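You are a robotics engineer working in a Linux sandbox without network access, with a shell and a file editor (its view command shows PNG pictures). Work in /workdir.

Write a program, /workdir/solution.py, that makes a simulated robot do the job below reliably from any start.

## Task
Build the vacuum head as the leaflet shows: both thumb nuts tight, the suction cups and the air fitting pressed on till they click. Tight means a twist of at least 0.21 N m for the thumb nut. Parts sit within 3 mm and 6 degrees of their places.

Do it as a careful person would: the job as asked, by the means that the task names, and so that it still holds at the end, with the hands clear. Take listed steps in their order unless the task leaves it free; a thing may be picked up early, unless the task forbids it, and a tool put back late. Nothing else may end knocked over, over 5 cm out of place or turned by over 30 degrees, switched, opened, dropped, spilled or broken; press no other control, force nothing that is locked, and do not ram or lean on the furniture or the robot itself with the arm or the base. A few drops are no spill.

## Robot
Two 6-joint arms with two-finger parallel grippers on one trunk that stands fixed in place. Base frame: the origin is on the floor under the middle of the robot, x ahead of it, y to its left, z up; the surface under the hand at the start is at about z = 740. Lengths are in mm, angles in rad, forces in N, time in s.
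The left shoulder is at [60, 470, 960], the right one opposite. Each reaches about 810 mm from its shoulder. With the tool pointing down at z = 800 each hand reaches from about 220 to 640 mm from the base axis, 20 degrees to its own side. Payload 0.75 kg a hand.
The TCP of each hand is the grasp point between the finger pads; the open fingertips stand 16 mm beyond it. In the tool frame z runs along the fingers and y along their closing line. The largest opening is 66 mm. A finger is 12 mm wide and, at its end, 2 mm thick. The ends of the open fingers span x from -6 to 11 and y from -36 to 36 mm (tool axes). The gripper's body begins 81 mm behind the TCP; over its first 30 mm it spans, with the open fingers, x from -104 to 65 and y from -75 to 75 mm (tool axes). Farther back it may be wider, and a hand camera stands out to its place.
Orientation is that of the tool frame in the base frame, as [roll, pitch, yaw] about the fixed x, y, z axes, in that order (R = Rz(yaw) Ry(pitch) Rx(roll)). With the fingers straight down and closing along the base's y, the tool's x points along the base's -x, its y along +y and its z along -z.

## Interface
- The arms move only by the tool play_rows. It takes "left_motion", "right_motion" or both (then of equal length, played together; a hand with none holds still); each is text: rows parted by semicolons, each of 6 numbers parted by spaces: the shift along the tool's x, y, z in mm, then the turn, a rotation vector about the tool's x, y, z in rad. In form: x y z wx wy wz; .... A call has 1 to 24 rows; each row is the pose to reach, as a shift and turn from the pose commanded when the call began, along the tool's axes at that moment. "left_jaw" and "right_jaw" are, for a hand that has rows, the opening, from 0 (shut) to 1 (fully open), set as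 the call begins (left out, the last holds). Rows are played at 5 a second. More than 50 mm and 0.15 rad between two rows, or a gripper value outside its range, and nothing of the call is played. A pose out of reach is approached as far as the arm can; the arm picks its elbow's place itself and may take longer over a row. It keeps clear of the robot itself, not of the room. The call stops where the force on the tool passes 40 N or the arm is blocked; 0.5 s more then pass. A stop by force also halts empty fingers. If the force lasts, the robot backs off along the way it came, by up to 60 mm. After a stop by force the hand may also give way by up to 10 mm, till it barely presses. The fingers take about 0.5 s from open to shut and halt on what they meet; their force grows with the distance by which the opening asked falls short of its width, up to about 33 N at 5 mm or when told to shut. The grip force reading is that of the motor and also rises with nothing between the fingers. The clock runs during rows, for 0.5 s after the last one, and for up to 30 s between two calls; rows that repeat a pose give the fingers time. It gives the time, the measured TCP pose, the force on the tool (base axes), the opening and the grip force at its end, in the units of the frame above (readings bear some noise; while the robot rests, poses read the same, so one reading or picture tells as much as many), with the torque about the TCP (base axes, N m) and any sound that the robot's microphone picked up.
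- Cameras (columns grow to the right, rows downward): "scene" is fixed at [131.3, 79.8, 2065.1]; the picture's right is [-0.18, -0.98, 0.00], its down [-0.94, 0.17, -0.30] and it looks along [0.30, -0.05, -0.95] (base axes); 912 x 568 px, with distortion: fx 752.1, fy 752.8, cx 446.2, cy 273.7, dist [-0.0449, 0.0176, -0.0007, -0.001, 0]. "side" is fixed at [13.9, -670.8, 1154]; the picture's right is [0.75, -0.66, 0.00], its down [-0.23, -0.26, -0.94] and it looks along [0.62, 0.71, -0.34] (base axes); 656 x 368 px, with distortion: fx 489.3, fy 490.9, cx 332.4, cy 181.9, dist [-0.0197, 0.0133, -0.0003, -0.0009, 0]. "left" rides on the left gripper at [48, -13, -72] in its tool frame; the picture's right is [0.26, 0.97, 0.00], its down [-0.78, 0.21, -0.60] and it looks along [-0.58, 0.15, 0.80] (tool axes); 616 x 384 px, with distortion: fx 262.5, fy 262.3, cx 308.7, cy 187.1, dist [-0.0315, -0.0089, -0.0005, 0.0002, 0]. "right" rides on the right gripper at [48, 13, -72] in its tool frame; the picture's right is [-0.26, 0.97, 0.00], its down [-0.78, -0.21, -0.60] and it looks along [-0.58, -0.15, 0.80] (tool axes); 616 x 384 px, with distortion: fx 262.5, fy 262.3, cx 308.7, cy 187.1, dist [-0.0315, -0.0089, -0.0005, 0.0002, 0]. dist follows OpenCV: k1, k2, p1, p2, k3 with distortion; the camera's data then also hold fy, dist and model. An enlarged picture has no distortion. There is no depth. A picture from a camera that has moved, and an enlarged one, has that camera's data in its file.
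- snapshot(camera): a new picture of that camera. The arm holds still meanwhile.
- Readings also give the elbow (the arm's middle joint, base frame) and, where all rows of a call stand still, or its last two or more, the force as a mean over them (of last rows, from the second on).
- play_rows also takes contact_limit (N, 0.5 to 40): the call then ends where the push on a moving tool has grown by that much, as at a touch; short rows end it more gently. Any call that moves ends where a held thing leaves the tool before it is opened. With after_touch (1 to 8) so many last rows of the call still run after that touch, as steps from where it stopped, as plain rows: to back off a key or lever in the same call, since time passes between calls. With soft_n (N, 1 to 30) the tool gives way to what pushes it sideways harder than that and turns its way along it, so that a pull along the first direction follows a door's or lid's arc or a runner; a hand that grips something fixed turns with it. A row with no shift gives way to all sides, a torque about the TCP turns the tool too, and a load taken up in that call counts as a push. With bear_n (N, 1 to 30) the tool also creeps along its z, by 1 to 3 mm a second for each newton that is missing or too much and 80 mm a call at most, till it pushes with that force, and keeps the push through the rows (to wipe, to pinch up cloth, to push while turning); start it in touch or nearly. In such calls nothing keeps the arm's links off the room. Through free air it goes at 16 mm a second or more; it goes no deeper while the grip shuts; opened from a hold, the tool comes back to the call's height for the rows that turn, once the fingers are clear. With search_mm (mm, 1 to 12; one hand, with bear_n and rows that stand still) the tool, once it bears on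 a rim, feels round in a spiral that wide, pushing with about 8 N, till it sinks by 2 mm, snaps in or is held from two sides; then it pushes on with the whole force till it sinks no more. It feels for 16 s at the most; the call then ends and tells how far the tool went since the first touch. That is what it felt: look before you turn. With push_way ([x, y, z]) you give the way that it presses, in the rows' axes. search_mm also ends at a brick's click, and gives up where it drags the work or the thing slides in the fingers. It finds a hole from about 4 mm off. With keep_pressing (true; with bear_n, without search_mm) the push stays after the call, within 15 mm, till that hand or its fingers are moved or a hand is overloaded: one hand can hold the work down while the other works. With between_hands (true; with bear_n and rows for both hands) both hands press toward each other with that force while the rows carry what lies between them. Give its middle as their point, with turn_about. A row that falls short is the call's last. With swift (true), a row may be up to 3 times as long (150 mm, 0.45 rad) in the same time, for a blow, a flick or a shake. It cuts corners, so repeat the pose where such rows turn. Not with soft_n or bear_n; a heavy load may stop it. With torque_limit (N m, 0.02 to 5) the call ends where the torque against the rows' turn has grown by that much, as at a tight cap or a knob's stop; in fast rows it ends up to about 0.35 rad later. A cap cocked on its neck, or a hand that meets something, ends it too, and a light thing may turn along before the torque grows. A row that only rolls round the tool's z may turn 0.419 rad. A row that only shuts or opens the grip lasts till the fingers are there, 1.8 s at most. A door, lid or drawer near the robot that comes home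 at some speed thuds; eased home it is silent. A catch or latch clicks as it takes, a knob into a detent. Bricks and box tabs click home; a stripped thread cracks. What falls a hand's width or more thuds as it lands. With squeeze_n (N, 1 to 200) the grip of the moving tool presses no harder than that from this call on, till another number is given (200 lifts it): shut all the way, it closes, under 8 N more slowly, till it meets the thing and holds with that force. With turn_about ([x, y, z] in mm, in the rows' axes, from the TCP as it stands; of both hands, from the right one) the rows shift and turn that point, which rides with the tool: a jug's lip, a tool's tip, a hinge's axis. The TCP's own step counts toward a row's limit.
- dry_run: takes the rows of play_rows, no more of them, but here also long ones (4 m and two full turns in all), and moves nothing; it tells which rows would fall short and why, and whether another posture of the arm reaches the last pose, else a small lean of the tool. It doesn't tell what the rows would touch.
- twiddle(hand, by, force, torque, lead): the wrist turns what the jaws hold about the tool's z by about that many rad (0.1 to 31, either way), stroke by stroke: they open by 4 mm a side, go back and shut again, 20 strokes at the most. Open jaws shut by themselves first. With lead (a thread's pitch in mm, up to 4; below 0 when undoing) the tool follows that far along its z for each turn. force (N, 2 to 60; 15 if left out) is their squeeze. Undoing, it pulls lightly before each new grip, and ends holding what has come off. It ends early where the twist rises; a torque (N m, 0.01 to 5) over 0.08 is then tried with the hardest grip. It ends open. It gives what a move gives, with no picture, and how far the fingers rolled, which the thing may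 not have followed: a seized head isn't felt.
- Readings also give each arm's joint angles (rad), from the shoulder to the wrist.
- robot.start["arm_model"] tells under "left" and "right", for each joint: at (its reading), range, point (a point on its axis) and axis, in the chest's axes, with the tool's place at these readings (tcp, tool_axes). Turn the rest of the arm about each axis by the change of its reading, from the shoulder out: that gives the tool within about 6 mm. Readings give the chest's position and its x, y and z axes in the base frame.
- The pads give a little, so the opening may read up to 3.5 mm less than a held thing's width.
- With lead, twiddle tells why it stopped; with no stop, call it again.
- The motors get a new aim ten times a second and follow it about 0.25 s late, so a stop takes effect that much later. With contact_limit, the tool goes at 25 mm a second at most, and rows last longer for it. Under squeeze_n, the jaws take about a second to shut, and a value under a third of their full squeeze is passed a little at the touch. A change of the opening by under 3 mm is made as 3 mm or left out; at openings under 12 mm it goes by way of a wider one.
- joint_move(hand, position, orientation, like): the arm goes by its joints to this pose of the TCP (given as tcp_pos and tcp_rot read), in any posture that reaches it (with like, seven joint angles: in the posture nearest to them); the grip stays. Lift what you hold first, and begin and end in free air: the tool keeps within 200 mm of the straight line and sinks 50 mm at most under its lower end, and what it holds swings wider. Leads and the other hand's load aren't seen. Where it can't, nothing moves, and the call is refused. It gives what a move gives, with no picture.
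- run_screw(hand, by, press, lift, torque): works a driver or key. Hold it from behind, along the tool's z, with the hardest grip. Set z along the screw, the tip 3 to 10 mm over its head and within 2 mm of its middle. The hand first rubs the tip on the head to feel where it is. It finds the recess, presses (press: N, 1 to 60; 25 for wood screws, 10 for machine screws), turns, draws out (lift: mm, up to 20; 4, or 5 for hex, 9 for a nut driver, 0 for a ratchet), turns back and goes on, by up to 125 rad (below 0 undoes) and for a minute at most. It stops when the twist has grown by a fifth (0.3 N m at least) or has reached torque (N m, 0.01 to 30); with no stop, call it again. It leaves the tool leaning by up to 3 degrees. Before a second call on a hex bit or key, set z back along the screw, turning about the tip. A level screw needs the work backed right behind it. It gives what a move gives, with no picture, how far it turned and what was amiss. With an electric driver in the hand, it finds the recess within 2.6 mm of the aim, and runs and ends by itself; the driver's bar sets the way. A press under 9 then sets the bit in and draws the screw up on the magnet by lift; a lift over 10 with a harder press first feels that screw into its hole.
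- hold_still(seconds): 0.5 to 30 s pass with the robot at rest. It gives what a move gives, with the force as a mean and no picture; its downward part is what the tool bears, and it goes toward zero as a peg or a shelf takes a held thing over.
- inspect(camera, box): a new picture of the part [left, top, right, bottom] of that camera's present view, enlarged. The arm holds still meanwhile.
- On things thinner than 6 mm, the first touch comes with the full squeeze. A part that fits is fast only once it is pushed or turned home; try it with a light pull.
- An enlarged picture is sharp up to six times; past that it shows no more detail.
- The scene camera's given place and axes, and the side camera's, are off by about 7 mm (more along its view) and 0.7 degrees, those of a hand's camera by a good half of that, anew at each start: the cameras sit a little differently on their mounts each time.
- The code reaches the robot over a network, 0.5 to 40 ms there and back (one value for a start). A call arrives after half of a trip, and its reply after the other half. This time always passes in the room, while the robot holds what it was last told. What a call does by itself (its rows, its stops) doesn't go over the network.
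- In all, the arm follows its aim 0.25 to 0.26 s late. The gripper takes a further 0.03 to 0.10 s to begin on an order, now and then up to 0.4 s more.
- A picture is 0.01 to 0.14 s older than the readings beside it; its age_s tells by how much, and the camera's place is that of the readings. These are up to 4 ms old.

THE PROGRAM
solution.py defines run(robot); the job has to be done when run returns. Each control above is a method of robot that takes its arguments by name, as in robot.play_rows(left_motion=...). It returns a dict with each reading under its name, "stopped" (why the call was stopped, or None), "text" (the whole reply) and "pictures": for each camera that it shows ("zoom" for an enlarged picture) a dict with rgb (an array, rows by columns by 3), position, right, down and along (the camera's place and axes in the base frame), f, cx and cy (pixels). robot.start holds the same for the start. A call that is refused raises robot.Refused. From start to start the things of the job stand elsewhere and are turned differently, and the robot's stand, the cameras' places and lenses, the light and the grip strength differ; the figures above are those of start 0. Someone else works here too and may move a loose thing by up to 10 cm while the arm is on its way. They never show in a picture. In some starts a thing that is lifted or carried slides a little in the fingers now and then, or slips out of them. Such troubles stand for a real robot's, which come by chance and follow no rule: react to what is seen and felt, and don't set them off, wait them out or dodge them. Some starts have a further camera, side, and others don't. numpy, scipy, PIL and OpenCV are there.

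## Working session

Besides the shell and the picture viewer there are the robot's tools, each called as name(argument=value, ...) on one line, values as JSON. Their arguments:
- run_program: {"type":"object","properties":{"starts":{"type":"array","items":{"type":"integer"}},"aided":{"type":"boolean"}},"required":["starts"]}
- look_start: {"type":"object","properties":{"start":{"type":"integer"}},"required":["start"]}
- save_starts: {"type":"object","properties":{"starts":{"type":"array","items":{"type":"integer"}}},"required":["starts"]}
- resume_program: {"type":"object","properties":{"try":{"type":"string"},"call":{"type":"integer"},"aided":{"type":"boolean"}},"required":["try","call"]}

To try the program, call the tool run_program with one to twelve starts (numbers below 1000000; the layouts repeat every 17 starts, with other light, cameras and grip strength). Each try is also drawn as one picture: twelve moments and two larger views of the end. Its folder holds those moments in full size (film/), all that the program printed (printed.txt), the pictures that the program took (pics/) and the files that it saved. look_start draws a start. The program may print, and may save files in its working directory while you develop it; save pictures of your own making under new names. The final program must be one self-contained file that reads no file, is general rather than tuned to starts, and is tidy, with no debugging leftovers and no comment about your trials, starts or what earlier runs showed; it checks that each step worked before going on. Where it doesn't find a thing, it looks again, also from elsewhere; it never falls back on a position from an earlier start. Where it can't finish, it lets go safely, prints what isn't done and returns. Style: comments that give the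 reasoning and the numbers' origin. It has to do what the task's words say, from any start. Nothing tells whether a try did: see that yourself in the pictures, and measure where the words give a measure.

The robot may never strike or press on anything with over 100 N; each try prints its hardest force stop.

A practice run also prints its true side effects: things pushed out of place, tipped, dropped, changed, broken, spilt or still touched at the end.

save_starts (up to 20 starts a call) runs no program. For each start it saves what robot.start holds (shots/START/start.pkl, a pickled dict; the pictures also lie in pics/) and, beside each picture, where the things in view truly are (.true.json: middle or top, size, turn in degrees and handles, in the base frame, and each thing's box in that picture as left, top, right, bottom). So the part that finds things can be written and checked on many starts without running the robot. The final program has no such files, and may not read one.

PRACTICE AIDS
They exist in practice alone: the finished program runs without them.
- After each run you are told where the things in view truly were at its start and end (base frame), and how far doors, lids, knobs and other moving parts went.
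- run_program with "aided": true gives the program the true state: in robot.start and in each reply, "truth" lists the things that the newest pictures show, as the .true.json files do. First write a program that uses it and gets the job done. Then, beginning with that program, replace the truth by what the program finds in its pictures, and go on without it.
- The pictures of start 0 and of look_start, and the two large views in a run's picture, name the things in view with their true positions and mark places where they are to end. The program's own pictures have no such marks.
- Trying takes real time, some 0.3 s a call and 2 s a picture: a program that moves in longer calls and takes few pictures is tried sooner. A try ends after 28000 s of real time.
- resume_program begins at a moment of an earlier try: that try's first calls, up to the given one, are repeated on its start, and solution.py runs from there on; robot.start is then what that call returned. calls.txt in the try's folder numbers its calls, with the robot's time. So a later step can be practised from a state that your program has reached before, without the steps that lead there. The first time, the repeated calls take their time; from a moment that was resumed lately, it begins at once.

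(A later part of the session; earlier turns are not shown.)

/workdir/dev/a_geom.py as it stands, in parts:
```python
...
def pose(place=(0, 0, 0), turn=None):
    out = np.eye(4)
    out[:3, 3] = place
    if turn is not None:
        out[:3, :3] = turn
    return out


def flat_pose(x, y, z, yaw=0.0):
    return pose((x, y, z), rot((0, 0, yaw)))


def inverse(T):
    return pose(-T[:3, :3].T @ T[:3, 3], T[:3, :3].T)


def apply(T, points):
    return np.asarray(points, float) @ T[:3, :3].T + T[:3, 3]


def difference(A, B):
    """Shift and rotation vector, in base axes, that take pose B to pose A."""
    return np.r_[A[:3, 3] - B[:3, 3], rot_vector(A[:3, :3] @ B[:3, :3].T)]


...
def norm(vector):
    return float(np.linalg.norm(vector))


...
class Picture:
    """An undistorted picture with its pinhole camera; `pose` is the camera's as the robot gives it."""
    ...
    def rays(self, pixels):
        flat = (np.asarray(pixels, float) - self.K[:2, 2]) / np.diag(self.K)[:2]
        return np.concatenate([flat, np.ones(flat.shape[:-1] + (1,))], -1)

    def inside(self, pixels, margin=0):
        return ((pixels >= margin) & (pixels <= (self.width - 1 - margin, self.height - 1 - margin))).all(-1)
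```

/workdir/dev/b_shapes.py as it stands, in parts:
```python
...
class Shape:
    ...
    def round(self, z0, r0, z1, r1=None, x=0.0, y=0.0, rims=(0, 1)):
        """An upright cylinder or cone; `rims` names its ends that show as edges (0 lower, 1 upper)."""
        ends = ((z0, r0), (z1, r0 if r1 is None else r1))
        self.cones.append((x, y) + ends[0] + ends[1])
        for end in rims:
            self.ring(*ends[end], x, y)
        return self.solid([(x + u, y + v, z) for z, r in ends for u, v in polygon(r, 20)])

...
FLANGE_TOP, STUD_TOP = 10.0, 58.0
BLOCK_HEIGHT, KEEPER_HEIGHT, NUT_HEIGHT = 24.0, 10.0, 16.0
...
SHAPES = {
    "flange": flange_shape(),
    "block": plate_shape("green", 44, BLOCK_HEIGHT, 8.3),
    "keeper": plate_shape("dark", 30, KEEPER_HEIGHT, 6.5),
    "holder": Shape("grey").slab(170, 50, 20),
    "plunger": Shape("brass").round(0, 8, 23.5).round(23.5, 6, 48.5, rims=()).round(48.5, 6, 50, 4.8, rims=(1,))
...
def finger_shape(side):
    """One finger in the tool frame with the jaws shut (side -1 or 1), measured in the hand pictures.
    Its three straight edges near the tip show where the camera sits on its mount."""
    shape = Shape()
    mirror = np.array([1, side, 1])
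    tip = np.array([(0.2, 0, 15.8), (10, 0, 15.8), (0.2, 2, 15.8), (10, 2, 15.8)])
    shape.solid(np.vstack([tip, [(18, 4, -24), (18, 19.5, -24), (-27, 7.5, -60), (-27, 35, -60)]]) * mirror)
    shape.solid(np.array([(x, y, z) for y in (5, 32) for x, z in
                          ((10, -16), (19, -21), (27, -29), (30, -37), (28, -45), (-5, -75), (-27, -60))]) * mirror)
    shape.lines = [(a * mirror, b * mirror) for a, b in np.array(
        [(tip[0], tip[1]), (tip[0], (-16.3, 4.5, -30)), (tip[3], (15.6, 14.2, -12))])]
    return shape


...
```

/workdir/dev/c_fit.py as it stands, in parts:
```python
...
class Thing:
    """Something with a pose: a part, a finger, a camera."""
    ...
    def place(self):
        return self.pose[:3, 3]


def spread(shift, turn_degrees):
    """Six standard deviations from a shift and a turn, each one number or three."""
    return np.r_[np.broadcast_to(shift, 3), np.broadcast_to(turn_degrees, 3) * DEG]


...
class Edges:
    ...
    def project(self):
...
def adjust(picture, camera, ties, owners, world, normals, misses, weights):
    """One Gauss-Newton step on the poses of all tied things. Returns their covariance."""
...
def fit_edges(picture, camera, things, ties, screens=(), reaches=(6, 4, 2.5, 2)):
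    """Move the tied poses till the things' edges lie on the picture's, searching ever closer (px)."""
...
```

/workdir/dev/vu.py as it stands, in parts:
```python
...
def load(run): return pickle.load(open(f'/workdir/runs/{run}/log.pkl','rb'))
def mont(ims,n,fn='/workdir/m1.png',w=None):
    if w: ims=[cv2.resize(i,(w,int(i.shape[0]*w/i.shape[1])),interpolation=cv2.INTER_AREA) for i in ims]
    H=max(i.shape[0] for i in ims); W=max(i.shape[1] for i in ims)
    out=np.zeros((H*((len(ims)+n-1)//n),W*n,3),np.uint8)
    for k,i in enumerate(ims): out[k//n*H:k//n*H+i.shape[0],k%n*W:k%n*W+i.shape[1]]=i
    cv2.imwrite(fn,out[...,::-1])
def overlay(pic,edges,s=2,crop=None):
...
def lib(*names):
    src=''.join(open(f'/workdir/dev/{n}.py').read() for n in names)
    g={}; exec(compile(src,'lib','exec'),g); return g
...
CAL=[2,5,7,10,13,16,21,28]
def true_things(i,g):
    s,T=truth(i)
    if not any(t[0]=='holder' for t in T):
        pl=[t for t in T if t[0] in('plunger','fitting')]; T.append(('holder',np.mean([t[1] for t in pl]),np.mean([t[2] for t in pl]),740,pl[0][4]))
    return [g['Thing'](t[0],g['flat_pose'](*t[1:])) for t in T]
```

View /workdir/m1.png

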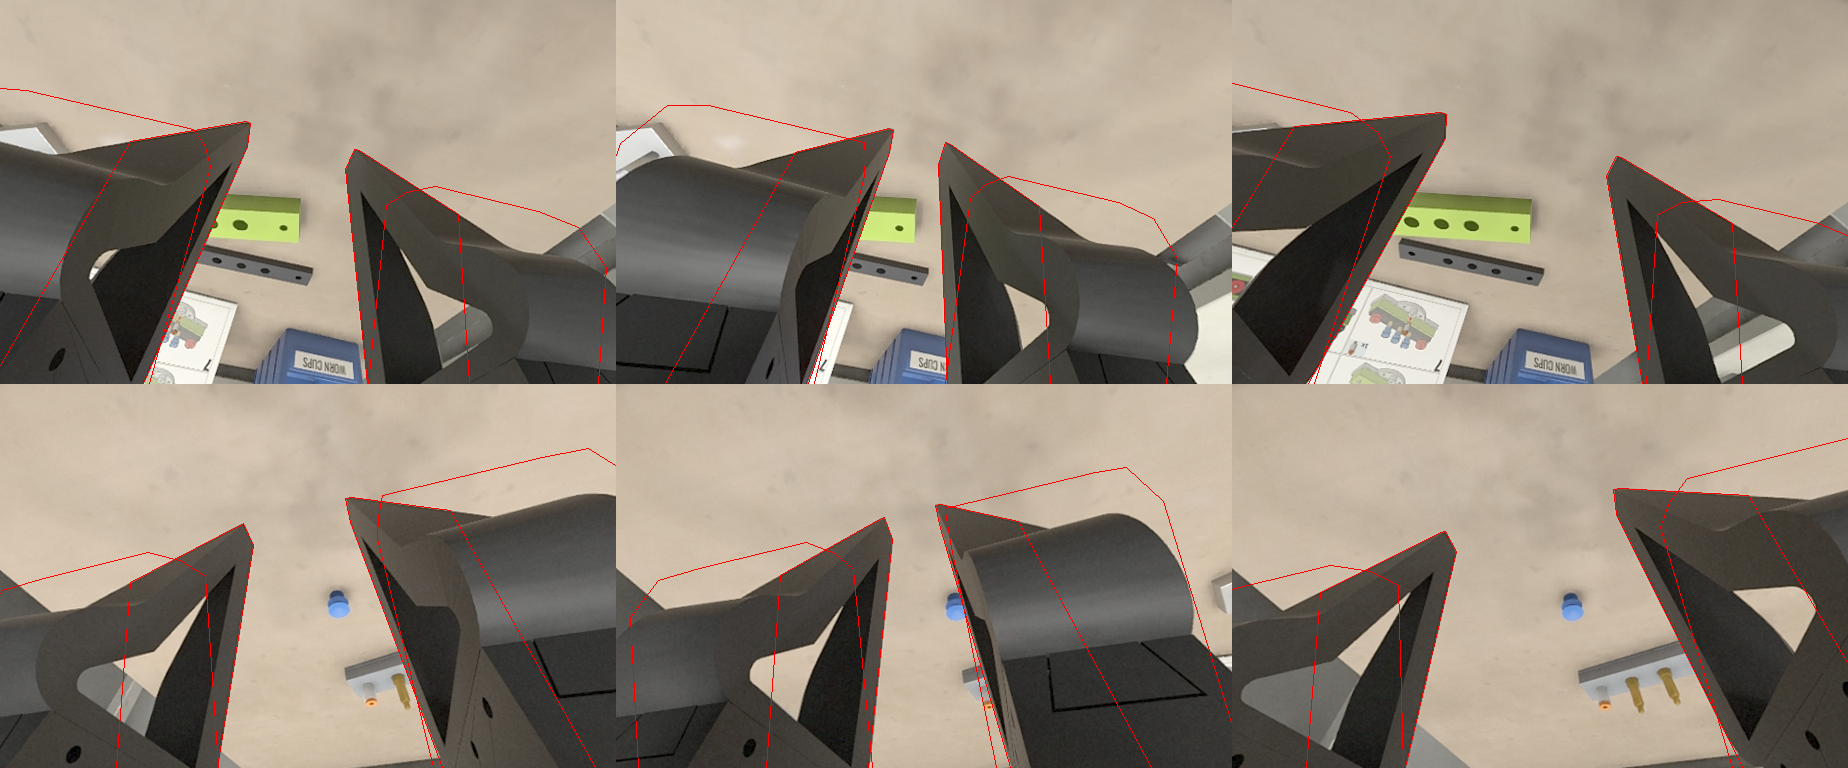

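```bash
cd /workdir; python3 - <<'E'
s=open('dev/b_shapes.py').read()
s=s.replace("[(18, 4, -24), (18, 19.5, -24), (-27, 7.5, -60), (-27, 35, -60)]","[(19.6, 4.5, -32), (19.6, 23, -32), (-27, 7.5, -60), (-27, 35, -60)]")
s=s.replace("for y in (5, 32) for x, z in","for y in (6, 32) for x, z in").replace("((10, -16), (19, -21), (27, -29), (30, -37), (28, -45), (-5, -75), (-27, -60))","((14, -26), (23, -33), (27, -40), (26, -47), (-5, -75), (-27, -60))")
open('dev/b_shapes.py','w').write(s)
E
cat > dev/d_find.py <<'E'


# ---------------------------------------------------------------- finding things by colour

def colour_maps(picture, camera_pose):
    """For each colour of the parts, a mask of the picture. Colours are taken against the bench's own,
    which cancels the light and the camera's cast; the limits lie midway between the parts' colours."""
    x, y = np.meshgrid(np.arange(250, 650, 8.0), np.arange(-450, 450, 8.0))
    seen = apply(inverse(camera_pose), np.c_[x.ravel(), y.ravel(), np.full(x.size, TABLE_Z)])
    pixels = picture.project(seen)
    pixels = pixels[picture.inside(pixels) & (seen[:, 2] > 20)].astype(int)
    smooth = cv2.GaussianBlur(np.clip(picture.rgb, 0, 255), (0, 0), 0.8) + 10
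    samples = smooth[pixels[:, 1], pixels[:, 0]] if len(pixels) > 50 else smooth[::8, ::8].reshape(-1, 3)
    samples = samples[samples.mean(1) > 0.6 * np.percentile(samples.mean(1), 75)]  # not the black fingers
    warmth = samples[:, 0] / samples[:, 2]
    bench = np.median(samples[warmth >= np.percentile(warmth, 30)], 0)  # nor the white and grey parts
    level = np.log(smooth / bench)
    r, b, v = level[..., 0] - level[..., 1], level[..., 2] - level[..., 1], level[..., 1]
    neutral = (b - r > 0.13) & (b - r < 0.7) & (b > 0.03)
    return {"bench": (np.abs(r) < 0.1) & (np.abs(b - r) <= 0.13) & (v > -1.0),
            "green": (r < -0.1) & (b < -0.15),
            "blue": b - r >= 0.7,
            "red": (r > 0.22) & (b > -0.15),
            "brass": (r > 0.03) & (b < -0.2),
            "orange": (r > 0.2) & (b < -0.15) & (b > -2.2 * r),
            "pale": neutral & (v > -0.75),
            "grey": neutral & (v > -1.1) & (v < 0.25),
            "dark": (v < -0.3) & (b - r > 0.03) & (b - r < 0.7)}


def draw(image, picture, to_camera, shape, value, origin=(0, 0)):
    """Fill the shape's silhouette."""
    for corners, _ in shape.solids:
        seen = apply(to_camera, corners)
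        if seen[:, 2].min() > 5:
            pixels = np.clip(picture.project(seen) - origin, -2e4, 2e4)
            cv2.fillConvexPoly(image, cv2.convexHull(np.round(pixels * 16).astype(np.int32)), value, cv2.LINE_8, 4)


def silhouettes(picture, camera_pose, things):
    """For each pixel, the number (from 1) of the thing that it shows. Of two, the higher one is in front."""
    labels = np.zeros((picture.height, picture.width), np.uint8)
    for i in np.argsort([apply(t.pose, t.shape.middle)[2] for t in things]):
        draw(labels, picture, inverse(camera_pose) @ things[i].pose, things[i].shape, int(i) + 1)
    return labels


def shift_scores(labels, number, colour, blind, reach):
    """How well one silhouette, shifted by up to `reach` px, is filled with its colour and rimmed by
    another: 1 at best. Returns the scores and the silhouette's middle, or None if too little shows."""
    inner = (labels == number) & ~blind
    rim = (cv2.dilate(inner.astype(np.uint8), np.ones((9, 9), np.uint8)) > 0) & (labels == 0) & ~blind
    if inner.sum() < 25 or rim.sum() < 25:
        return None
    x, y, w, h = cv2.boundingRect((inner | rim).astype(np.uint8))
    template = (inner / inner.sum() - rim / rim.sum())[y:y + h, x:x + w].astype(np.float32)
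    evidence = np.pad(np.where(blind, 0.5, colour).astype(np.float32), reach, constant_values=0.5)
    scores = cv2.matchTemplate(evidence[y:y + h + 2 * reach, x:x + w + 2 * reach], template, cv2.TM_CCORR)
    return scores, np.argwhere(inner).mean(0)[::-1]


def align_roughly(picture, camera, things, screens, ties, turn_degrees):
    """Turn the camera, by up to so many degrees, till the silhouettes meet their colours, then fit all
    tied poses to where each is found. Returns each thing's score; those out of view have none."""
    colours = colour_maps(picture, camera.pose)
    labels = silhouettes(picture, camera.pose, things)
    blind = silhouettes(picture, camera.pose, screens) > 0 if screens else np.zeros(labels.shape, bool)
    reach = int(1.8 * picture.f * turn_degrees * DEG) + 14
    steps = np.arange(-turn_degrees, turn_degrees + 0.01, 0.75) * DEG
    turns = np.stack(np.meshgrid(steps, steps, steps), -1).reshape(-1, 3)
    total, views = -0.3 * np.linalg.norm(turns, axis=1) / DEG / max(turn_degrees, 3), {}
    for number, thing in enumerate(things, 1):
        found = shift_scores(labels, number, colours[thing.shape.colour], blind, reach)
        if found:
            scores, middle = found
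            ray = picture.rays(middle)
            depth = max(40, apply(inverse(camera.pose) @ thing.pose, thing.shape.middle)[2])
            slack = int(min(14, 3 + 7 * picture.f / depth))  # the camera's place is off by some 7 mm as well
            shifts = np.clip(np.round(picture.project((ray + np.cross(turns, ray)) * 100) - middle), -reach, reach).astype(int) + reach
            eased = 0.7 * cv2.dilate(scores, np.ones((2 * slack + 1,) * 2)) + 0.3 * cv2.dilate(scores, np.ones((5, 5)))
            total = total + np.maximum(eased[shifts[:, 1], shifts[:, 0]], 0.2)
            views[thing] = scores, middle, depth, slack, shifts
    result, sightings = {}, []
    for thing, (scores, middle, depth, slack, shifts) in views.items():
        low = np.maximum(shifts[total.argmax()] - slack, 0)
        _, result[thing], _, peak = cv2.minMaxLoc(scores[low[1]:low[1] + 2 * slack + 1, low[0]:low[0] + 2 * slack + 1])
        if result[thing] > 0.35:
            point = apply(inverse(thing.pose) @ camera.pose, picture.rays(middle) * depth)
            sightings.append((thing, point, middle + low + peak - reach, 1.5 + 0.02 * thing.shape.radius * picture.f / depth))
    for _ in range(4 if sightings else 0):
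        world = np.repeat([apply(thing.pose, point) for thing, point, _, _ in sightings], 2, 0)
        misses = (np.array([s[2] for s in sightings]) - picture.project(apply(inverse(camera.pose), world[::2]))).ravel()
        owners = [(s[0], np.arange(len(world)) // 2 == i) for i, s in enumerate(sightings)]
        adjust(picture, camera, ties, owners, world, np.tile(np.eye(2), (len(sightings), 1)), misses,
               np.repeat([s[3] ** -2.0 for s in sightings], 2))
    return result


# The part of the bench where things are looked for: all that the arms reach, and 10 cm more.
SEARCH_X, SEARCH_Y, CELL = (200, 790), (-560, 560), 2.0
TOPS = {"flange": FLANGE_TOP, "block": BLOCK_HEIGHT, "keeper": KEEPER_HEIGHT, "holder": 20.0, "nut": 12.0, "cup": 16.0}


def from_above(picture, camera_pose, mask, z, unseen=0.0):
    """A mask of the picture laid out on the level plane at height z; rows run along y, columns along x."""
    x, y = np.meshgrid(np.arange(*SEARCH_X, CELL), np.arange(*SEARCH_Y, CELL))
    seen = apply(inverse(camera_pose), np.stack([x, y, np.full(x.shape, z)], -1))
    pixels = np.where(seen[..., 2:] > 20, picture.project(seen), -9).astype(np.float32)
    return cv2.remap(mask.astype(np.float32), pixels, None, cv2.INTER_LINEAR, borderValue=unseen)


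def footprint(shape, yaw, half, grow=0):
    """The shape seen from straight above, in cells, grown by so many of them."""
    image = np.zeros((2 * half + 1,) * 2, np.uint8)
    for corners, _ in shape.solids:
        cells = (corners @ rot((0, 0, yaw)).T)[:, :2] / CELL + half
        cv2.fillConvexPoly(image, cv2.convexHull(np.round(cells * 16).astype(np.int32)), 1, cv2.LINE_8, 4)
    return cv2.dilate(image, cv2.getStructuringElement(cv2.MORPH_ELLIPSE, (2 * grow + 1,) * 2)).astype(np.float32)


def find_on_bench(picture, camera_pose, colours, kind, count):
    """The likeliest places of a kind of part, as (score, pose): its outline filled with its colour, with
    bench all round it. The leaflet's drawings have paper round them and so don't count."""
    shape = SHAPES[kind]
    own = from_above(picture, camera_pose, colours[shape.colour], TABLE_Z + TOPS[kind], 0.3)
    bench = from_above(picture, camera_pose, colours["bench"], TABLE_Z + TOPS[kind], 0.5)
    half = int(shape.radius / CELL) + 9
    best, best_yaw = np.full(own.shape, -9, np.float32), np.zeros(own.shape)
    for yaw in np.arange(-math.pi, 0, 3 * DEG) if shape.radius > 20 else [0.0]:
        inner, near, far = (footprint(shape, yaw, half, grow) for grow in (0, 2, 7))
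        ring = (far - near) / (far - near).sum()
        score = cv2.filter2D(own, -1, inner / inner.sum() - ring) * cv2.filter2D(bench, -1, ring)
        best_yaw[score > best] = yaw
        best = np.maximum(best, score)
    found = []
    for _ in range(count):
        _, score, _, (column, row) = cv2.minMaxLoc(best)
        found.append((score, flat_pose(SEARCH_X[0] + column * CELL, SEARCH_Y[0] + row * CELL, TABLE_Z, best_yaw[row, column])))
        cv2.circle(best, (column, row), int(min(1.6 * shape.radius, 90) / CELL), -9, -1)
    return found
E
cat > dev/t9.py <<'E'
import sys,time; sys.path.insert(0,'dev')
from vu import *; G=lib('a_geom','b_shapes','c_fit','d_find'); globals().update(G)
np.set_printoptions(precision=2,suppress=True,linewidth=200)
for i in CAL:
    L,st=load(f'008_start{i}'); P=[l for l in L if 'pic' in l]
    pic=Picture(P[0]['pic']); th=true_things(i,G); t0=time.time()
    col=colour_maps(pic,pic.pose); s=''
    for k,n in (('flange',1),('block',1),('keeper',1),('holder',1),('nut',2),('cup',3)):
        f=find_on_bench(pic,pic.pose,col,k,n+1)
        s+=' %s'%k+''.join(' %.2f/%d'%(sc,min(norm(T[:2,3]-t.place[:2]) for t in th if t.kind==k)) for sc,T in f)
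    print(i,s,'%.1fs'%(time.time()-t0))
E
python3 dev/t9.py
```

```text
2  flange 0.99/18 0.51/332 block 0.96/14 0.38/81 keeper 0.99/14 0.60/863 holder 0.77/19 0.52/568 nut 0.96/18 0.93/16 0.14/638 cup 0.85/18 0.84/18 0.83/19 0.16/751 4.4s
5  flange 0.99/16 0.54/293 block 0.98/14 0.38/78 keeper 0.98/14 0.43/94 holder 0.80/16 0.49/500 nut 0.91/14 0.90/13 0.02/516 cup 0.92/17 0.92/17 0.85/17 0.07/1 4.3s
7  flange 0.99/7 0.50/321 block 0.94/3 0.36/86 keeper 0.96/5 0.42/94 holder 0.79/4 0.50/569 nut 0.99/8 0.97/8 0.14/682 cup 0.94/8 0.92/6 0.91/7 0.16/706 4.4s
10  flange 0.97/20 0.47/354 block 0.97/29 0.39/65 keeper 0.95/30 0.35/122 holder 0.79/22 0.49/528 nut 0.99/22 0.97/20 0.14/256 cup 0.94/21 0.92/21 0.91/21 0.15/304 4.1s
13  flange 0.99/6 0.51/300 block 0.97/8 0.39/82 keeper 0.95/6 0.46/287 holder 0.78/9 0.52/585 nut 0.99/7 0.99/8 0.13/506 cup 0.89/7 0.88/6 0.88/7 0.14/705 3.7s
16  flange 1.00/5 0.53/245 block 0.98/9 0.39/99 keeper 0.99/9 0.45/248 holder 0.80/7 0.49/458 nut 0.96/4 0.91/2 0.14/433 cup 0.92/5 0.90/4 0.89/4 0.16/684 3.5s
21  flange 0.97/26 0.51/178 block 0.97/22 0.38/75 keeper 0.97/24 0.53/264 holder 0.79/33 0.53/478 nut 0.96/30 0.93/24 0.06/372 cup 0.86/34 0.84/26 0.83/26 0.06/18 3.5s
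28  flange 0.98/2 0.49/269 block 1.00/3 0.40/89 keeper 0.98/2 0.41/94 holder 0.77/7 0.51/508 nut 0.97/8 0.96/6 0.09/381 cup 0.90/4 0.90/5 0.87/7 0.10/8 3.8s
```

```bash
cd /workdir; cat > dev/t10.py <<'E'
import sys,time; sys.path.insert(0,'dev')
from vu import *; G=lib('a_geom','b_shapes','c_fit','d_find'); globals().update(G)
np.set_printoptions(precision=1,suppress=True,linewidth=200)
MM=pickle.load(open('dev/mounts.pkl','rb')); OUT={}; ims=[]
for i in CAL:
    L,st=load(f'008_start{i}'); P=[l for l in L if 'pic' in l]
    th=true_things(i,G); hol=[t for t in th if t.kind=='holder'][0]
    def ties(s): return [Tie(t,hol,spread((.4,.4,.02),(.3,.3,.1))) if t.kind in('plunger','fitting') else Tie(t,None,spread((s,s,.02),(.01,.01,5 if t.kind=='nut' else s/2))) for t in th]
    pic=Picture(P[0]['pic']); cam=Thing('cam',pic.pose); tt=[Tie(cam,None,spread(15,1))]+ties(.4)
    align_roughly(pic,cam,th,[],tt,2); fit_edges(pic,cam,th,tt)
    for h in('left','right'):
        M0,M=MM[i,h]; E=np.eye(4); OUT[i,h]=[]
        for k,l in enumerate([l for l in P if l['tag']=='view' and l['h']==h]):
            pic=Picture(l['pic']); Tr=pic.pose@inverse(M0); cam=Thing('cam',Tr@M); t0=time.time()
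            fing=[Thing('finger',Tr@pose((0,s*33,0)),FINGERS[s]) for s in(-1,1)]
            tt=[Tie(cam,None,spread(8,4))]+ties(.3)
            sc=align_roughly(pic,cam,th,fing,tt,9)
            fing=[Thing('finger',cam.pose@inverse(M)@pose((0,s*33,0)),FINGERS[s]) for s in(-1,1)]
            e=fit_edges(pic,cam,th,tt,fing,reaches=(8,6,4,2.5,2))
            Tt=cam.pose@inverse(M); d=difference(Tt,Tr); OUT[i,h].append((Tr,Tt,l['r'][h+'_joint angles'],cam.doubt))
            if i in(2,21): print(i,h,k,d[:3],d[3:]/DEG,'doubt',cam.doubt[:3],cam.doubt[3:]/DEG,' '.join('%s%.1f/%.1f'%(t.kind[0],v,t.support) for t,v in sc.items() if v<.5 or t.support<.7),'%.1fs'%(time.time()-t0))
            if i==21 and k in(0,2,4): ims.append(overlay(pic,e,1))
    OUT[i,'st']={k:v for k,v in st.items() if k!='pictures'}
pickle.dump(OUT,open('dev/views.pkl','wb')); mont(ims,3)
E
python3 dev/t10.py | sed 's/  */ /g'
```

```text
2 left 0 [-0.3 -2.1 0.1] [-1.8 0.6 2.1] doubt [0.5 0.7 0.5] [0.1 0.1 0.1] 0.2s
2 left 1 [ 0. -2.4 0.5] [-2.1 0.4 2.3] doubt [0.4 0.3 0.3] [0. 0.1 0. ] c0.4/0.9 c0.4/1.0 n0.4/0.9 0.2s
2 left 2 [-0.4 8.8 2.1] [-1.5 2.1 2.7] doubt [2.3 1.3 1.3] [0.3 0.7 0.1] f0.9/0.4 k0.7/0.6 0.1s
2 left 3 [-0.5 -2.6 1.1] [-2.1 0.9 1.9] doubt [0.5 0.5 0.3] [0.1 0.1 0.1] p0.7/0.7 n0.9/0.6 f0.2/0.8 0.2s
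2 left 4 [-0.3 -2.7 1.4] [-1.9 1.5 1.7] doubt [0.5 0.6 0.5] [0.1 0.1 0.1] p0.5/0.9 f0.1/0.8 0.2s
2 left 5 [-0.5 -0.9 1.8] [-1.5 1.5 1.9] doubt [0.5 0.7 0.4] [0.1 0.1 0.1] n0.9/0.5 0.2s
2 left 6 [-1.2 0.9 0.1] [-1.7 0.5 2.2] doubt [1. 0.4 0.5] [0.1 0.2 0.1] 0.2s
2 right 0 [ 1.3 -3. 1.5] [ 1.3 3.9 -3.9] doubt [0.6 0.8 0.9] [0.1 0.2 0.1] 0.2s
2 right 1 [ 0.7 -1.7 1.1] [ 2.3 3.4 -3.8] doubt [0.4 0.2 0.4] [0. 0.1 0. ] p0.4/0.8 0.2s
2 right 2 [ 3.1 -3.4 0.1] [ 2.8 3.2 -3.4] doubt [0.6 0.5 0.3] [0.1 0.2 0.1] f0.8/0.4 f0.4/0.8 0.2s
2 right 3 [ 2.7 -5.1 1.2] [ 1.6 3.9 -2.8] doubt [0.5 0.4 0.5] [0.1 0.1 0.1] c0.2/0.0 0.2s
2 right 4 [ 2.9 -4.9 2.4] [ 0.5 4.2 -2.9] doubt [0.4 0.4 0.4] [0.1 0.1 0.1] 0.2s
2 right 5 [ 4.4 -6.8 1.9] [ 0.4 4.1 -3. ] doubt [0.5 0.7 0.6] [0.1 0.1 0.1] p0.3/0.9 p0.2/0.9 p-0.0/0.0 f-0.1/0.0 0.2s
2 right 6 [-0.9 -6.5 0.3] [ 1.8 2.1 -3. ] doubt [2. 2.6 1.5] [0.9 0.6 0.4] c0.2/0.0 n0.4/0.0 0.1s
21 left 0 [ 3.5 -5.4 -0.5] [ 0.9 -2.2 -2.1] doubt [0.5 0.9 0.4] [0.1 0.1 0.1] n0.8/0.4 0.2s
21 left 1 [ 1.5 -5.1 -0.6] [ 1.2 -2. -2.4] doubt [0.4 0.3 0.3] [0. 0.1 0. ] p0.4/0.8 p0.3/0.9 c0.2/0.0 0.2s
21 left 2 [ 1.6 -5.2 0.8] [ 2.2 -1.9 -2.1] doubt [1. 0.7 0.5] [0.1 0.3 0.1] f0.8/0.7 0.2s
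21 left 3 [ 0.6 -6. -0.5] [ 0.7 -2.5 -1.8] doubt [0.6 0.5 0.4] [0.1 0.1 0.1] p0.5/0.9 p0.5/0.9 f0.2/1.0 0.2s
21 left 4 [ 0.5 -6.9 -0.4] [ 0.1 -2.4 -1.9] doubt [0.4 0.4 0.4] [0.1 0.1 0.1] b0.4/1.0 p0.4/0.8 f0.2/0.9 0.2s
21 left 5 [ 0.9 -5. -0.2] [ 0.2 -2.5 -1.8] doubt [0.4 0.5 0.4] [0.1 0.1 0.1] 0.2s
21 left 6 [ 0.6 -2.6 -0.7] [ 1.2 -2.2 -2.5] doubt [0.6 0.5 0.4] [0.1 0.1 0.1] 0.1s
21 right 0 [ 1.6 -0.4 1.2] [0.5 1.7 1.5] doubt [0.5 0.7 0.6] [0.1 0.1 0.1] n0.9/0.7 f0.3/0.8 0.2s
21 right 1 [ 0.8 -0.4 0.5] [1. 1.5 1.5] doubt [0.4 0.2 0.3] [0. 0.1 0. ] f0.4/0.9 0.2s
21 right 2 [3.1 1.5 1. ] [-1. 1.8 1.4] doubt [0.9 1. 0.7] [0.3 0.3 0.2] f0.8/0.3 p0.7/0.0 0.2s
21 right 3 [ 1.9 -1.6 0.4] [0.6 1.6 1.9] doubt [0.5 0.4 0.6] [0.1 0.2 0.1] p0.5/0.9 0.2s
21 right 4 [ 1.9 -1.6 0.7] [0.3 1.8 1.9] doubt [0.3 0.3 0.4] [0. 0.1 0.1] h0.2/0.0 0.2s
21 right 5 [ 2.5 -3. 0.4] [0.2 1.9 1.8] doubt [0.4 0.5 0.4] [0.1 0.1 0.1] p0.5/1.0 n0.3/0.0 f0.2/0.9 0.2s
21 right 6 [ 2.6 -1.3 1.8] [0.7 2.3 1.2] doubt [2.3 1.2 1.5] [0.3 0.5 0.3] 0.1s
```

View /workdir/m1.png

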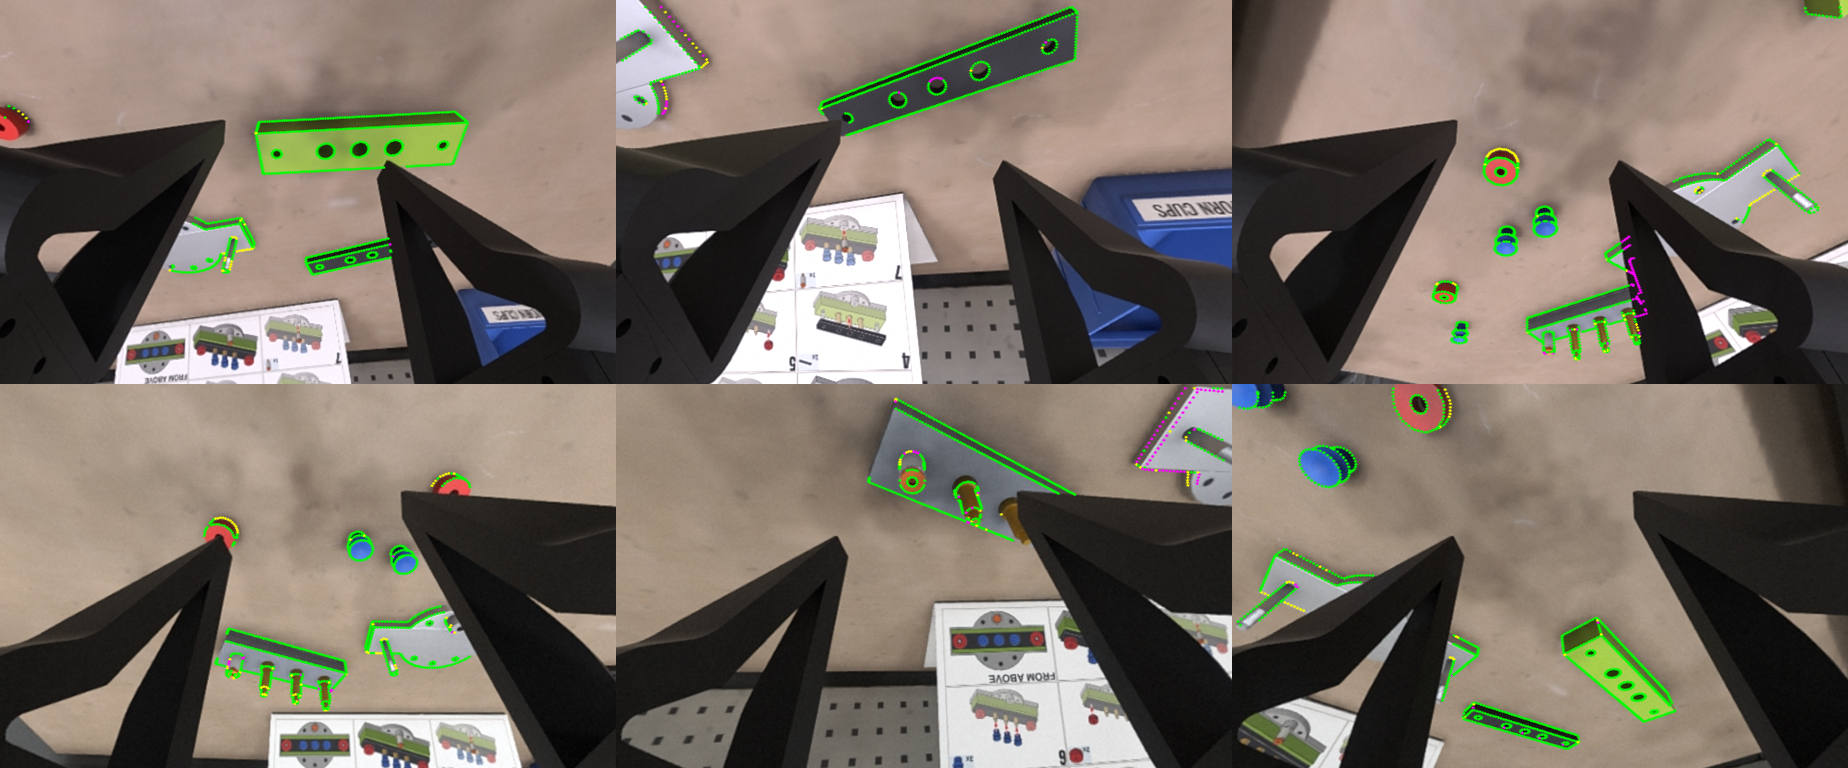

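```bash
cd /workdir; ls; ls dev; wc -l dev/*.py; cat dev/a_geom.py dev/b_shapes.py
```

```text
dev
m1.png
m2.png
pics
runs
shots
solution.py
start0
tmp.py
a_geom.py
an1.py
b_shapes.py
c_fit.py
d_find.py
exp0.py
kin0.py
mounts.pkl
t1.py
t10.py
t2.py
t3.py
t4.py
t5.py
t6.py
t7.py
t8.py
t9.py
views.pkl
vu.py
  104 dev/a_geom.py
    9 dev/an1.py
  151 dev/b_shapes.py
  153 dev/c_fit.py
  140 dev/d_find.py
   33 dev/exp0.py
   30 dev/kin0.py
   14 dev/t1.py
   24 dev/t10.py
   18 dev/t2.py
   22 dev/t3.py
   15 dev/t4.py
   21 dev/t5.py
   26 dev/t6.py
   42 dev/t7.py
   15 dev/t8.py
   11 dev/t9.py
   34 dev/vu.py
  862 total
import math

import cv2
import numpy as np
from scipy.ndimage import gaussian_filter1d
from scipy.spatial import ConvexHull, cKDTree
from scipy.spatial.transform import Rotation

# ---------------------------------------------------------------- geometry
# Poses are 4x4 matrices, lengths mm, angles rad unless a name says degrees.

TABLE_Z = 740.0
DEG = math.pi / 180
UP = np.array([0.0, 0.0, 1.0])


def rot(vector):
    return cv2.Rodrigues(np.asarray(vector, float))[0]


def rot_vector(matrix):
    return Rotation.from_matrix(matrix).as_rotvec()


def pose(place=(0, 0, 0), turn=None):
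    out = np.eye(4)
    out[:3, 3] = place
    if turn is not None:
        out[:3, :3] = turn
    return out


def flat_pose(x, y, z, yaw=0.0):
    return pose((x, y, z), rot((0, 0, yaw)))


def inverse(T):
    return pose(-T[:3, :3].T @ T[:3, 3], T[:3, :3].T)


def apply(T, points):
    return np.asarray(points, float) @ T[:3, :3].T + T[:3, 3]


def difference(A, B):
    """Shift and rotation vector, in base axes, that take pose B to pose A."""
    return np.r_[A[:3, 3] - B[:3, 3], rot_vector(A[:3, :3] @ B[:3, :3].T)]


def nudged(T, step):
    """T shifted by step[:3] and turned about its own origin by step[3:] (base axes)."""
    return pose(T[:3, 3] + step[:3], rot(step[3:]) @ T[:3, :3])


def shifted(T, x=0.0, y=0.0, z=0.0):
    return pose(T[:3, 3] + (x, y, z), T[:3, :3])


def yaw_of(T):
    return math.atan2(T[1, 0], T[0, 0])


def tilt_of(T):
    return math.acos(min(1.0, max(-1.0, T[2, 2])))


def wrap(angle, period=2 * math.pi):
    return (angle + period / 2) % period - period / 2


def norm(vector):
    return float(np.linalg.norm(vector))


def skew(v):
    return np.array([[0, -v[2], v[1]], [v[2], 0, -v[0]], [-v[1], v[0], 0]])


class Picture:
    """An undistorted picture with its pinhole camera; `pose` is the camera's as the robot gives it."""

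    def __init__(self, data):
        rgb = np.ascontiguousarray(data["rgb"])
        self.K = np.array([[data["f"], 0, data["cx"]], [0, data.get("fy", data["f"]), data["cy"]], [0, 0, 1.0]])
        if data.get("dist") is not None:
            size = rgb.shape[1::-1]
            maps = cv2.initUndistortRectifyMap(self.K, np.asarray(data["dist"], float), None, self.K, size, cv2.CV_32FC1)
            rgb = cv2.remap(rgb, *maps, cv2.INTER_CUBIC, borderMode=cv2.BORDER_REPLICATE)
        self.rgb = rgb.astype(np.float32)
        self.height, self.width = rgb.shape[:2]
        self.f = float(data["f"])
        axes = np.array([data["right"], data["down"], data["along"]], float).T
        self.pose = pose(data["position"], Rotation.from_matrix(axes).as_matrix())

    def project(self, in_camera):
        depth = np.maximum(in_camera[..., 2:], 1.0)
        return in_camera[..., :2] / depth * np.diag(self.K)[:2] + self.K[:2, 2]

    def rays(self, pixels):
        flat = (np.asarray(pixels, float) - self.K[:2, 2]) / np.diag(self.K)[:2]
        return np.concatenate([flat, np.ones(flat.shape[:-1] + (1,))], -1)

    def inside(self, pixels, margin=0):
        return ((pixels >= margin) & (pixels <= (self.width - 1 - margin, self.height - 1 - margin))).all(-1)


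# ---------------------------------------------------------------- shapes
# Each shape has its origin in the middle of its foot, x along its length, z up.
# The dimensions are measured on enlarged pictures of the parts.

class Shape:
    """Convex solids, which hide what is behind them, and the edges that a picture shows."""

    def __init__(self, colour=None):
        self.colour = colour
        self.solids, self.lines, self.arcs, self.cones = [], [], [], []

    def solid(self, corners):
        corners = np.asarray(corners, float)
        self.solids.append((corners, np.unique(ConvexHull(corners).equations.round(5), axis=0)))
        everything = np.vstack([c for c, _ in self.solids])
        self.low, self.high = everything.min(0), everything.max(0)
        self.middle = (self.low + self.high) / 2
        self.radius = float(np.hypot(*everything[:, :2].T).max())
        return self

    def prism(self, outline, z0, z1, upright_edges=True):
        for (x, y), (u, v) in zip(outline, np.roll(outline, 1, 0)):
            self.lines += [((x, y, z), (u, v, z)) for z in (z0, z1)]
            if upright_edges:
                self.lines.append(((x, y, z0), (x, y, z1)))
        return self.solid([(x, y, z) for x, y in outline for z in (z0, z1)])

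    def slab(self, length, width, height):
        return self.prism(np.array([(1, 1), (-1, 1), (-1, -1), (1, -1)]) * (length / 2, width / 2), 0, height)

    def round(self, z0, r0, z1, r1=None, x=0.0, y=0.0, rims=(0, 1)):
        """An upright cylinder or cone; `rims` names its ends that show as edges (0 lower, 1 upper)."""
        ends = ((z0, r0), (z1, r0 if r1 is None else r1))
        self.cones.append((x, y) + ends[0] + ends[1])
        for end in rims:
            self.ring(*ends[end], x, y)
        return self.solid([(x + u, y + v, z) for z, r in ends for u, v in polygon(r, 20)])

    def ring(self, z, r, x=0.0, y=0.0, start=0.0, end=2 * math.pi):
        self.arcs.append((x, y, z, r, start, end))
        return self

    def edges(self, eye, spacing):
        """Points along all edges and outlines as seen from `eye`, their tangents and their edge's number."""
        lines = list(self.lines)
        for x, y, z0, r0, z1, r1 in self.cones:
            cosine = (r0 + (r1 - r0) / (z1 - z0) * (eye[2] - z0)) / max(math.hypot(eye[0] - x, eye[1] - y), 1e-6)
            if abs(cosine) < 1:
                for side in (-1, 1):
                    a = math.atan2(eye[1] - y, eye[0] - x) + side * math.acos(cosine)
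                    lines.append([(x + r * math.cos(a), y + r * math.sin(a), z) for z, r in ((z0, r0), (z1, r1))])
        curves = []
        for a, b in np.array(lines, float).reshape(-1, 2, 3):
            count = max(1, round(norm(b - a) / spacing))
            curves.append((a + np.outer((np.arange(count) + 0.5) / count, b - a), np.tile((b - a) / norm(b - a), (count, 1))))
        for x, y, z, r, start, end in self.arcs:
            count = max(6, round(r * (end - start) / spacing))
            a = start + (np.arange(count) + 0.5) / count * (end - start)
            curves.append((np.c_[x + r * np.cos(a), y + r * np.sin(a), 0 * a + z], np.c_[-np.sin(a), np.cos(a), 0 * a]))
        numbers = np.concatenate([np.full(len(p), i) for i, (p, _) in enumerate(curves)])
        return np.vstack([p for p, _ in curves]), np.vstack([t for _, t in curves]), numbers

    def hides(self, points, eye, grow):
        """Which points lie behind or inside the shape, grown by `grow`, as seen from `eye`."""
        hidden = np.zeros(len(points), bool)
        sight = eye - points
        along = np.clip(((self.middle - points) * sight).sum(1) / (sight ** 2).sum(1), 0, 1)
        near = np.linalg.norm(points + along[:, None] * sight - self.middle, axis=1) < norm(self.high - self.middle) + 2
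        for _, planes in self.solids:
            start = points[near] @ planes[:, :3].T + planes[:, 3] - grow
            slope = sight[near] @ planes[:, :3].T + 1e-12
            crossing = -start / slope
            enters = np.where(slope < 0, crossing, 0).max(1, initial=0)
            leaves = np.where(slope > 0, crossing, 1).min(1, initial=1)
            hidden[near] |= enters < leaves
        return hidden


def polygon(radius, sides):
    a = np.arange(sides) * 2 * math.pi / sides
    return radius * np.c_[np.cos(a), np.sin(a)]


STUDS = (-78.0, 78.0)                # along the flange
GUIDES = (-32.0, 0.0, 32.0)          # the plungers' holes, along the block
SOCKETS = (-63.0, -21.0, 21.0, 63.0)  # along the holder: three plungers, then the fitting
BOSS_Y, BOSS_TOP = -42.0, 22.0
FLANGE_TOP, STUD_TOP = 10.0, 58.0
BLOCK_HEIGHT, KEEPER_HEIGHT, NUT_HEIGHT = 24.0, 10.0, 16.0
PLUNGER_HEIGHT, NIPPLE = 58.0, 8.0
SPIGOT = 12.0                        # the fitting's thin end


def flange_shape():
    shape = Shape("pale").slab(192, 50, FLANGE_TOP)
    # The disc shows only outside the bar, whose long edges it swallows in the middle.
    shape.lines = [(a, b) for a, b in shape.lines if a[0] == b[0]]
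    meets = math.asin(25 / 55.8)
    for side in (-1, 1):
        for z in (0, FLANGE_TOP):
            shape.lines += [((50 * end, 25 * side, z), (96 * end, 25 * side, z)) for end in (-1, 1)]
            shape.ring(z, 55.8, start=meets + math.pi * (side < 0), end=math.pi - meets + math.pi * (side < 0))
    shape.round(0, 55.8, FLANGE_TOP, rims=())
    for degrees in (50, 90, 130, 230, 310):
        shape.ring(FLANGE_TOP + 0.2, 3.5, 45 * math.cos(degrees * DEG), 45 * math.sin(degrees * DEG))
    for x in STUDS:
        shape.round(FLANGE_TOP, 4, STUD_TOP - 1.5, x=x, rims=(0,)).round(STUD_TOP - 1.5, 4, STUD_TOP, 3.1, x=x, rims=(1,))
    return shape.round(FLANGE_TOP, 11, BOSS_TOP, y=BOSS_Y).ring(BOSS_TOP, 4.2, y=BOSS_Y)


def plate_shape(colour, width, height, guide_radius):
    shape = Shape(colour).slab(188, width, height)
    for x in STUDS:
        shape.ring(height, 4.5, x)
    for x in GUIDES:
        shape.ring(height, guide_radius, x)
    return shape


SHAPES = {
    "flange": flange_shape(),
    "block": plate_shape("green", 44, BLOCK_HEIGHT, 8.3),
    "keeper": plate_shape("dark", 30, KEEPER_HEIGHT, 6.5),
    "holder": Shape("grey").slab(170, 50, 20),
    "plunger": Shape("brass").round(0, 8, 23.5).round(23.5, 6, 48.5, rims=()).round(48.5, 6, 50, 4.8, rims=(1,))
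    .round(50, 3.5, 56.5, rims=()).round(56.5, 3.5, PLUNGER_HEIGHT, 2.4, rims=(1,)),
    "nut": Shape("red").prism(polygon(14, 12), 2, NUT_HEIGHT, False).round(2, 13.7, NUT_HEIGHT, rims=())
    .ring(NUT_HEIGHT, 4.4),
    "cup": Shape("blue").round(0, 8, 10, rims=(0,)).round(10, 8, 13.3, 11, rims=(1,)).round(13.3, 11, 17, 6.5, rims=())
    .round(17, 6.5, 23, 11, rims=(1,)),
    "fitting": Shape("orange").round(0, 4, SPIGOT, rims=(0,)).round(SPIGOT, 8, 32).round(33.5, 7.5, 37).ring(37, 3),
}


def finger_shape(side):
    """One finger in the tool frame with the jaws shut (side -1 or 1), measured in the hand pictures.
    Its three straight edges near the tip show where the camera sits on its mount."""
    shape = Shape()
    mirror = np.array([1, side, 1])
    tip = np.array([(0.2, 0, 15.8), (10, 0, 15.8), (0.2, 2, 15.8), (10, 2, 15.8)])
    shape.solid(np.vstack([tip, [(19.6, 4.5, -32), (19.6, 23, -32), (-27, 7.5, -60), (-27, 35, -60)]]) * mirror)
    shape.solid(np.array([(x, y, z) for y in (6, 32) for x, z in
                          ((14, -26), (23, -33), (27, -40), (26, -47), (-5, -75), (-27, -60))]) * mirror)
    shape.lines = [(a * mirror, b * mirror) for a, b in np.array(
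        [(tip[0], tip[1]), (tip[0], (-16.3, 4.5, -30)), (tip[3], (15.6, 14.2, -12))])]
    return shape


FINGERS = {side: finger_shape(side) for side in (-1, 1)}
```

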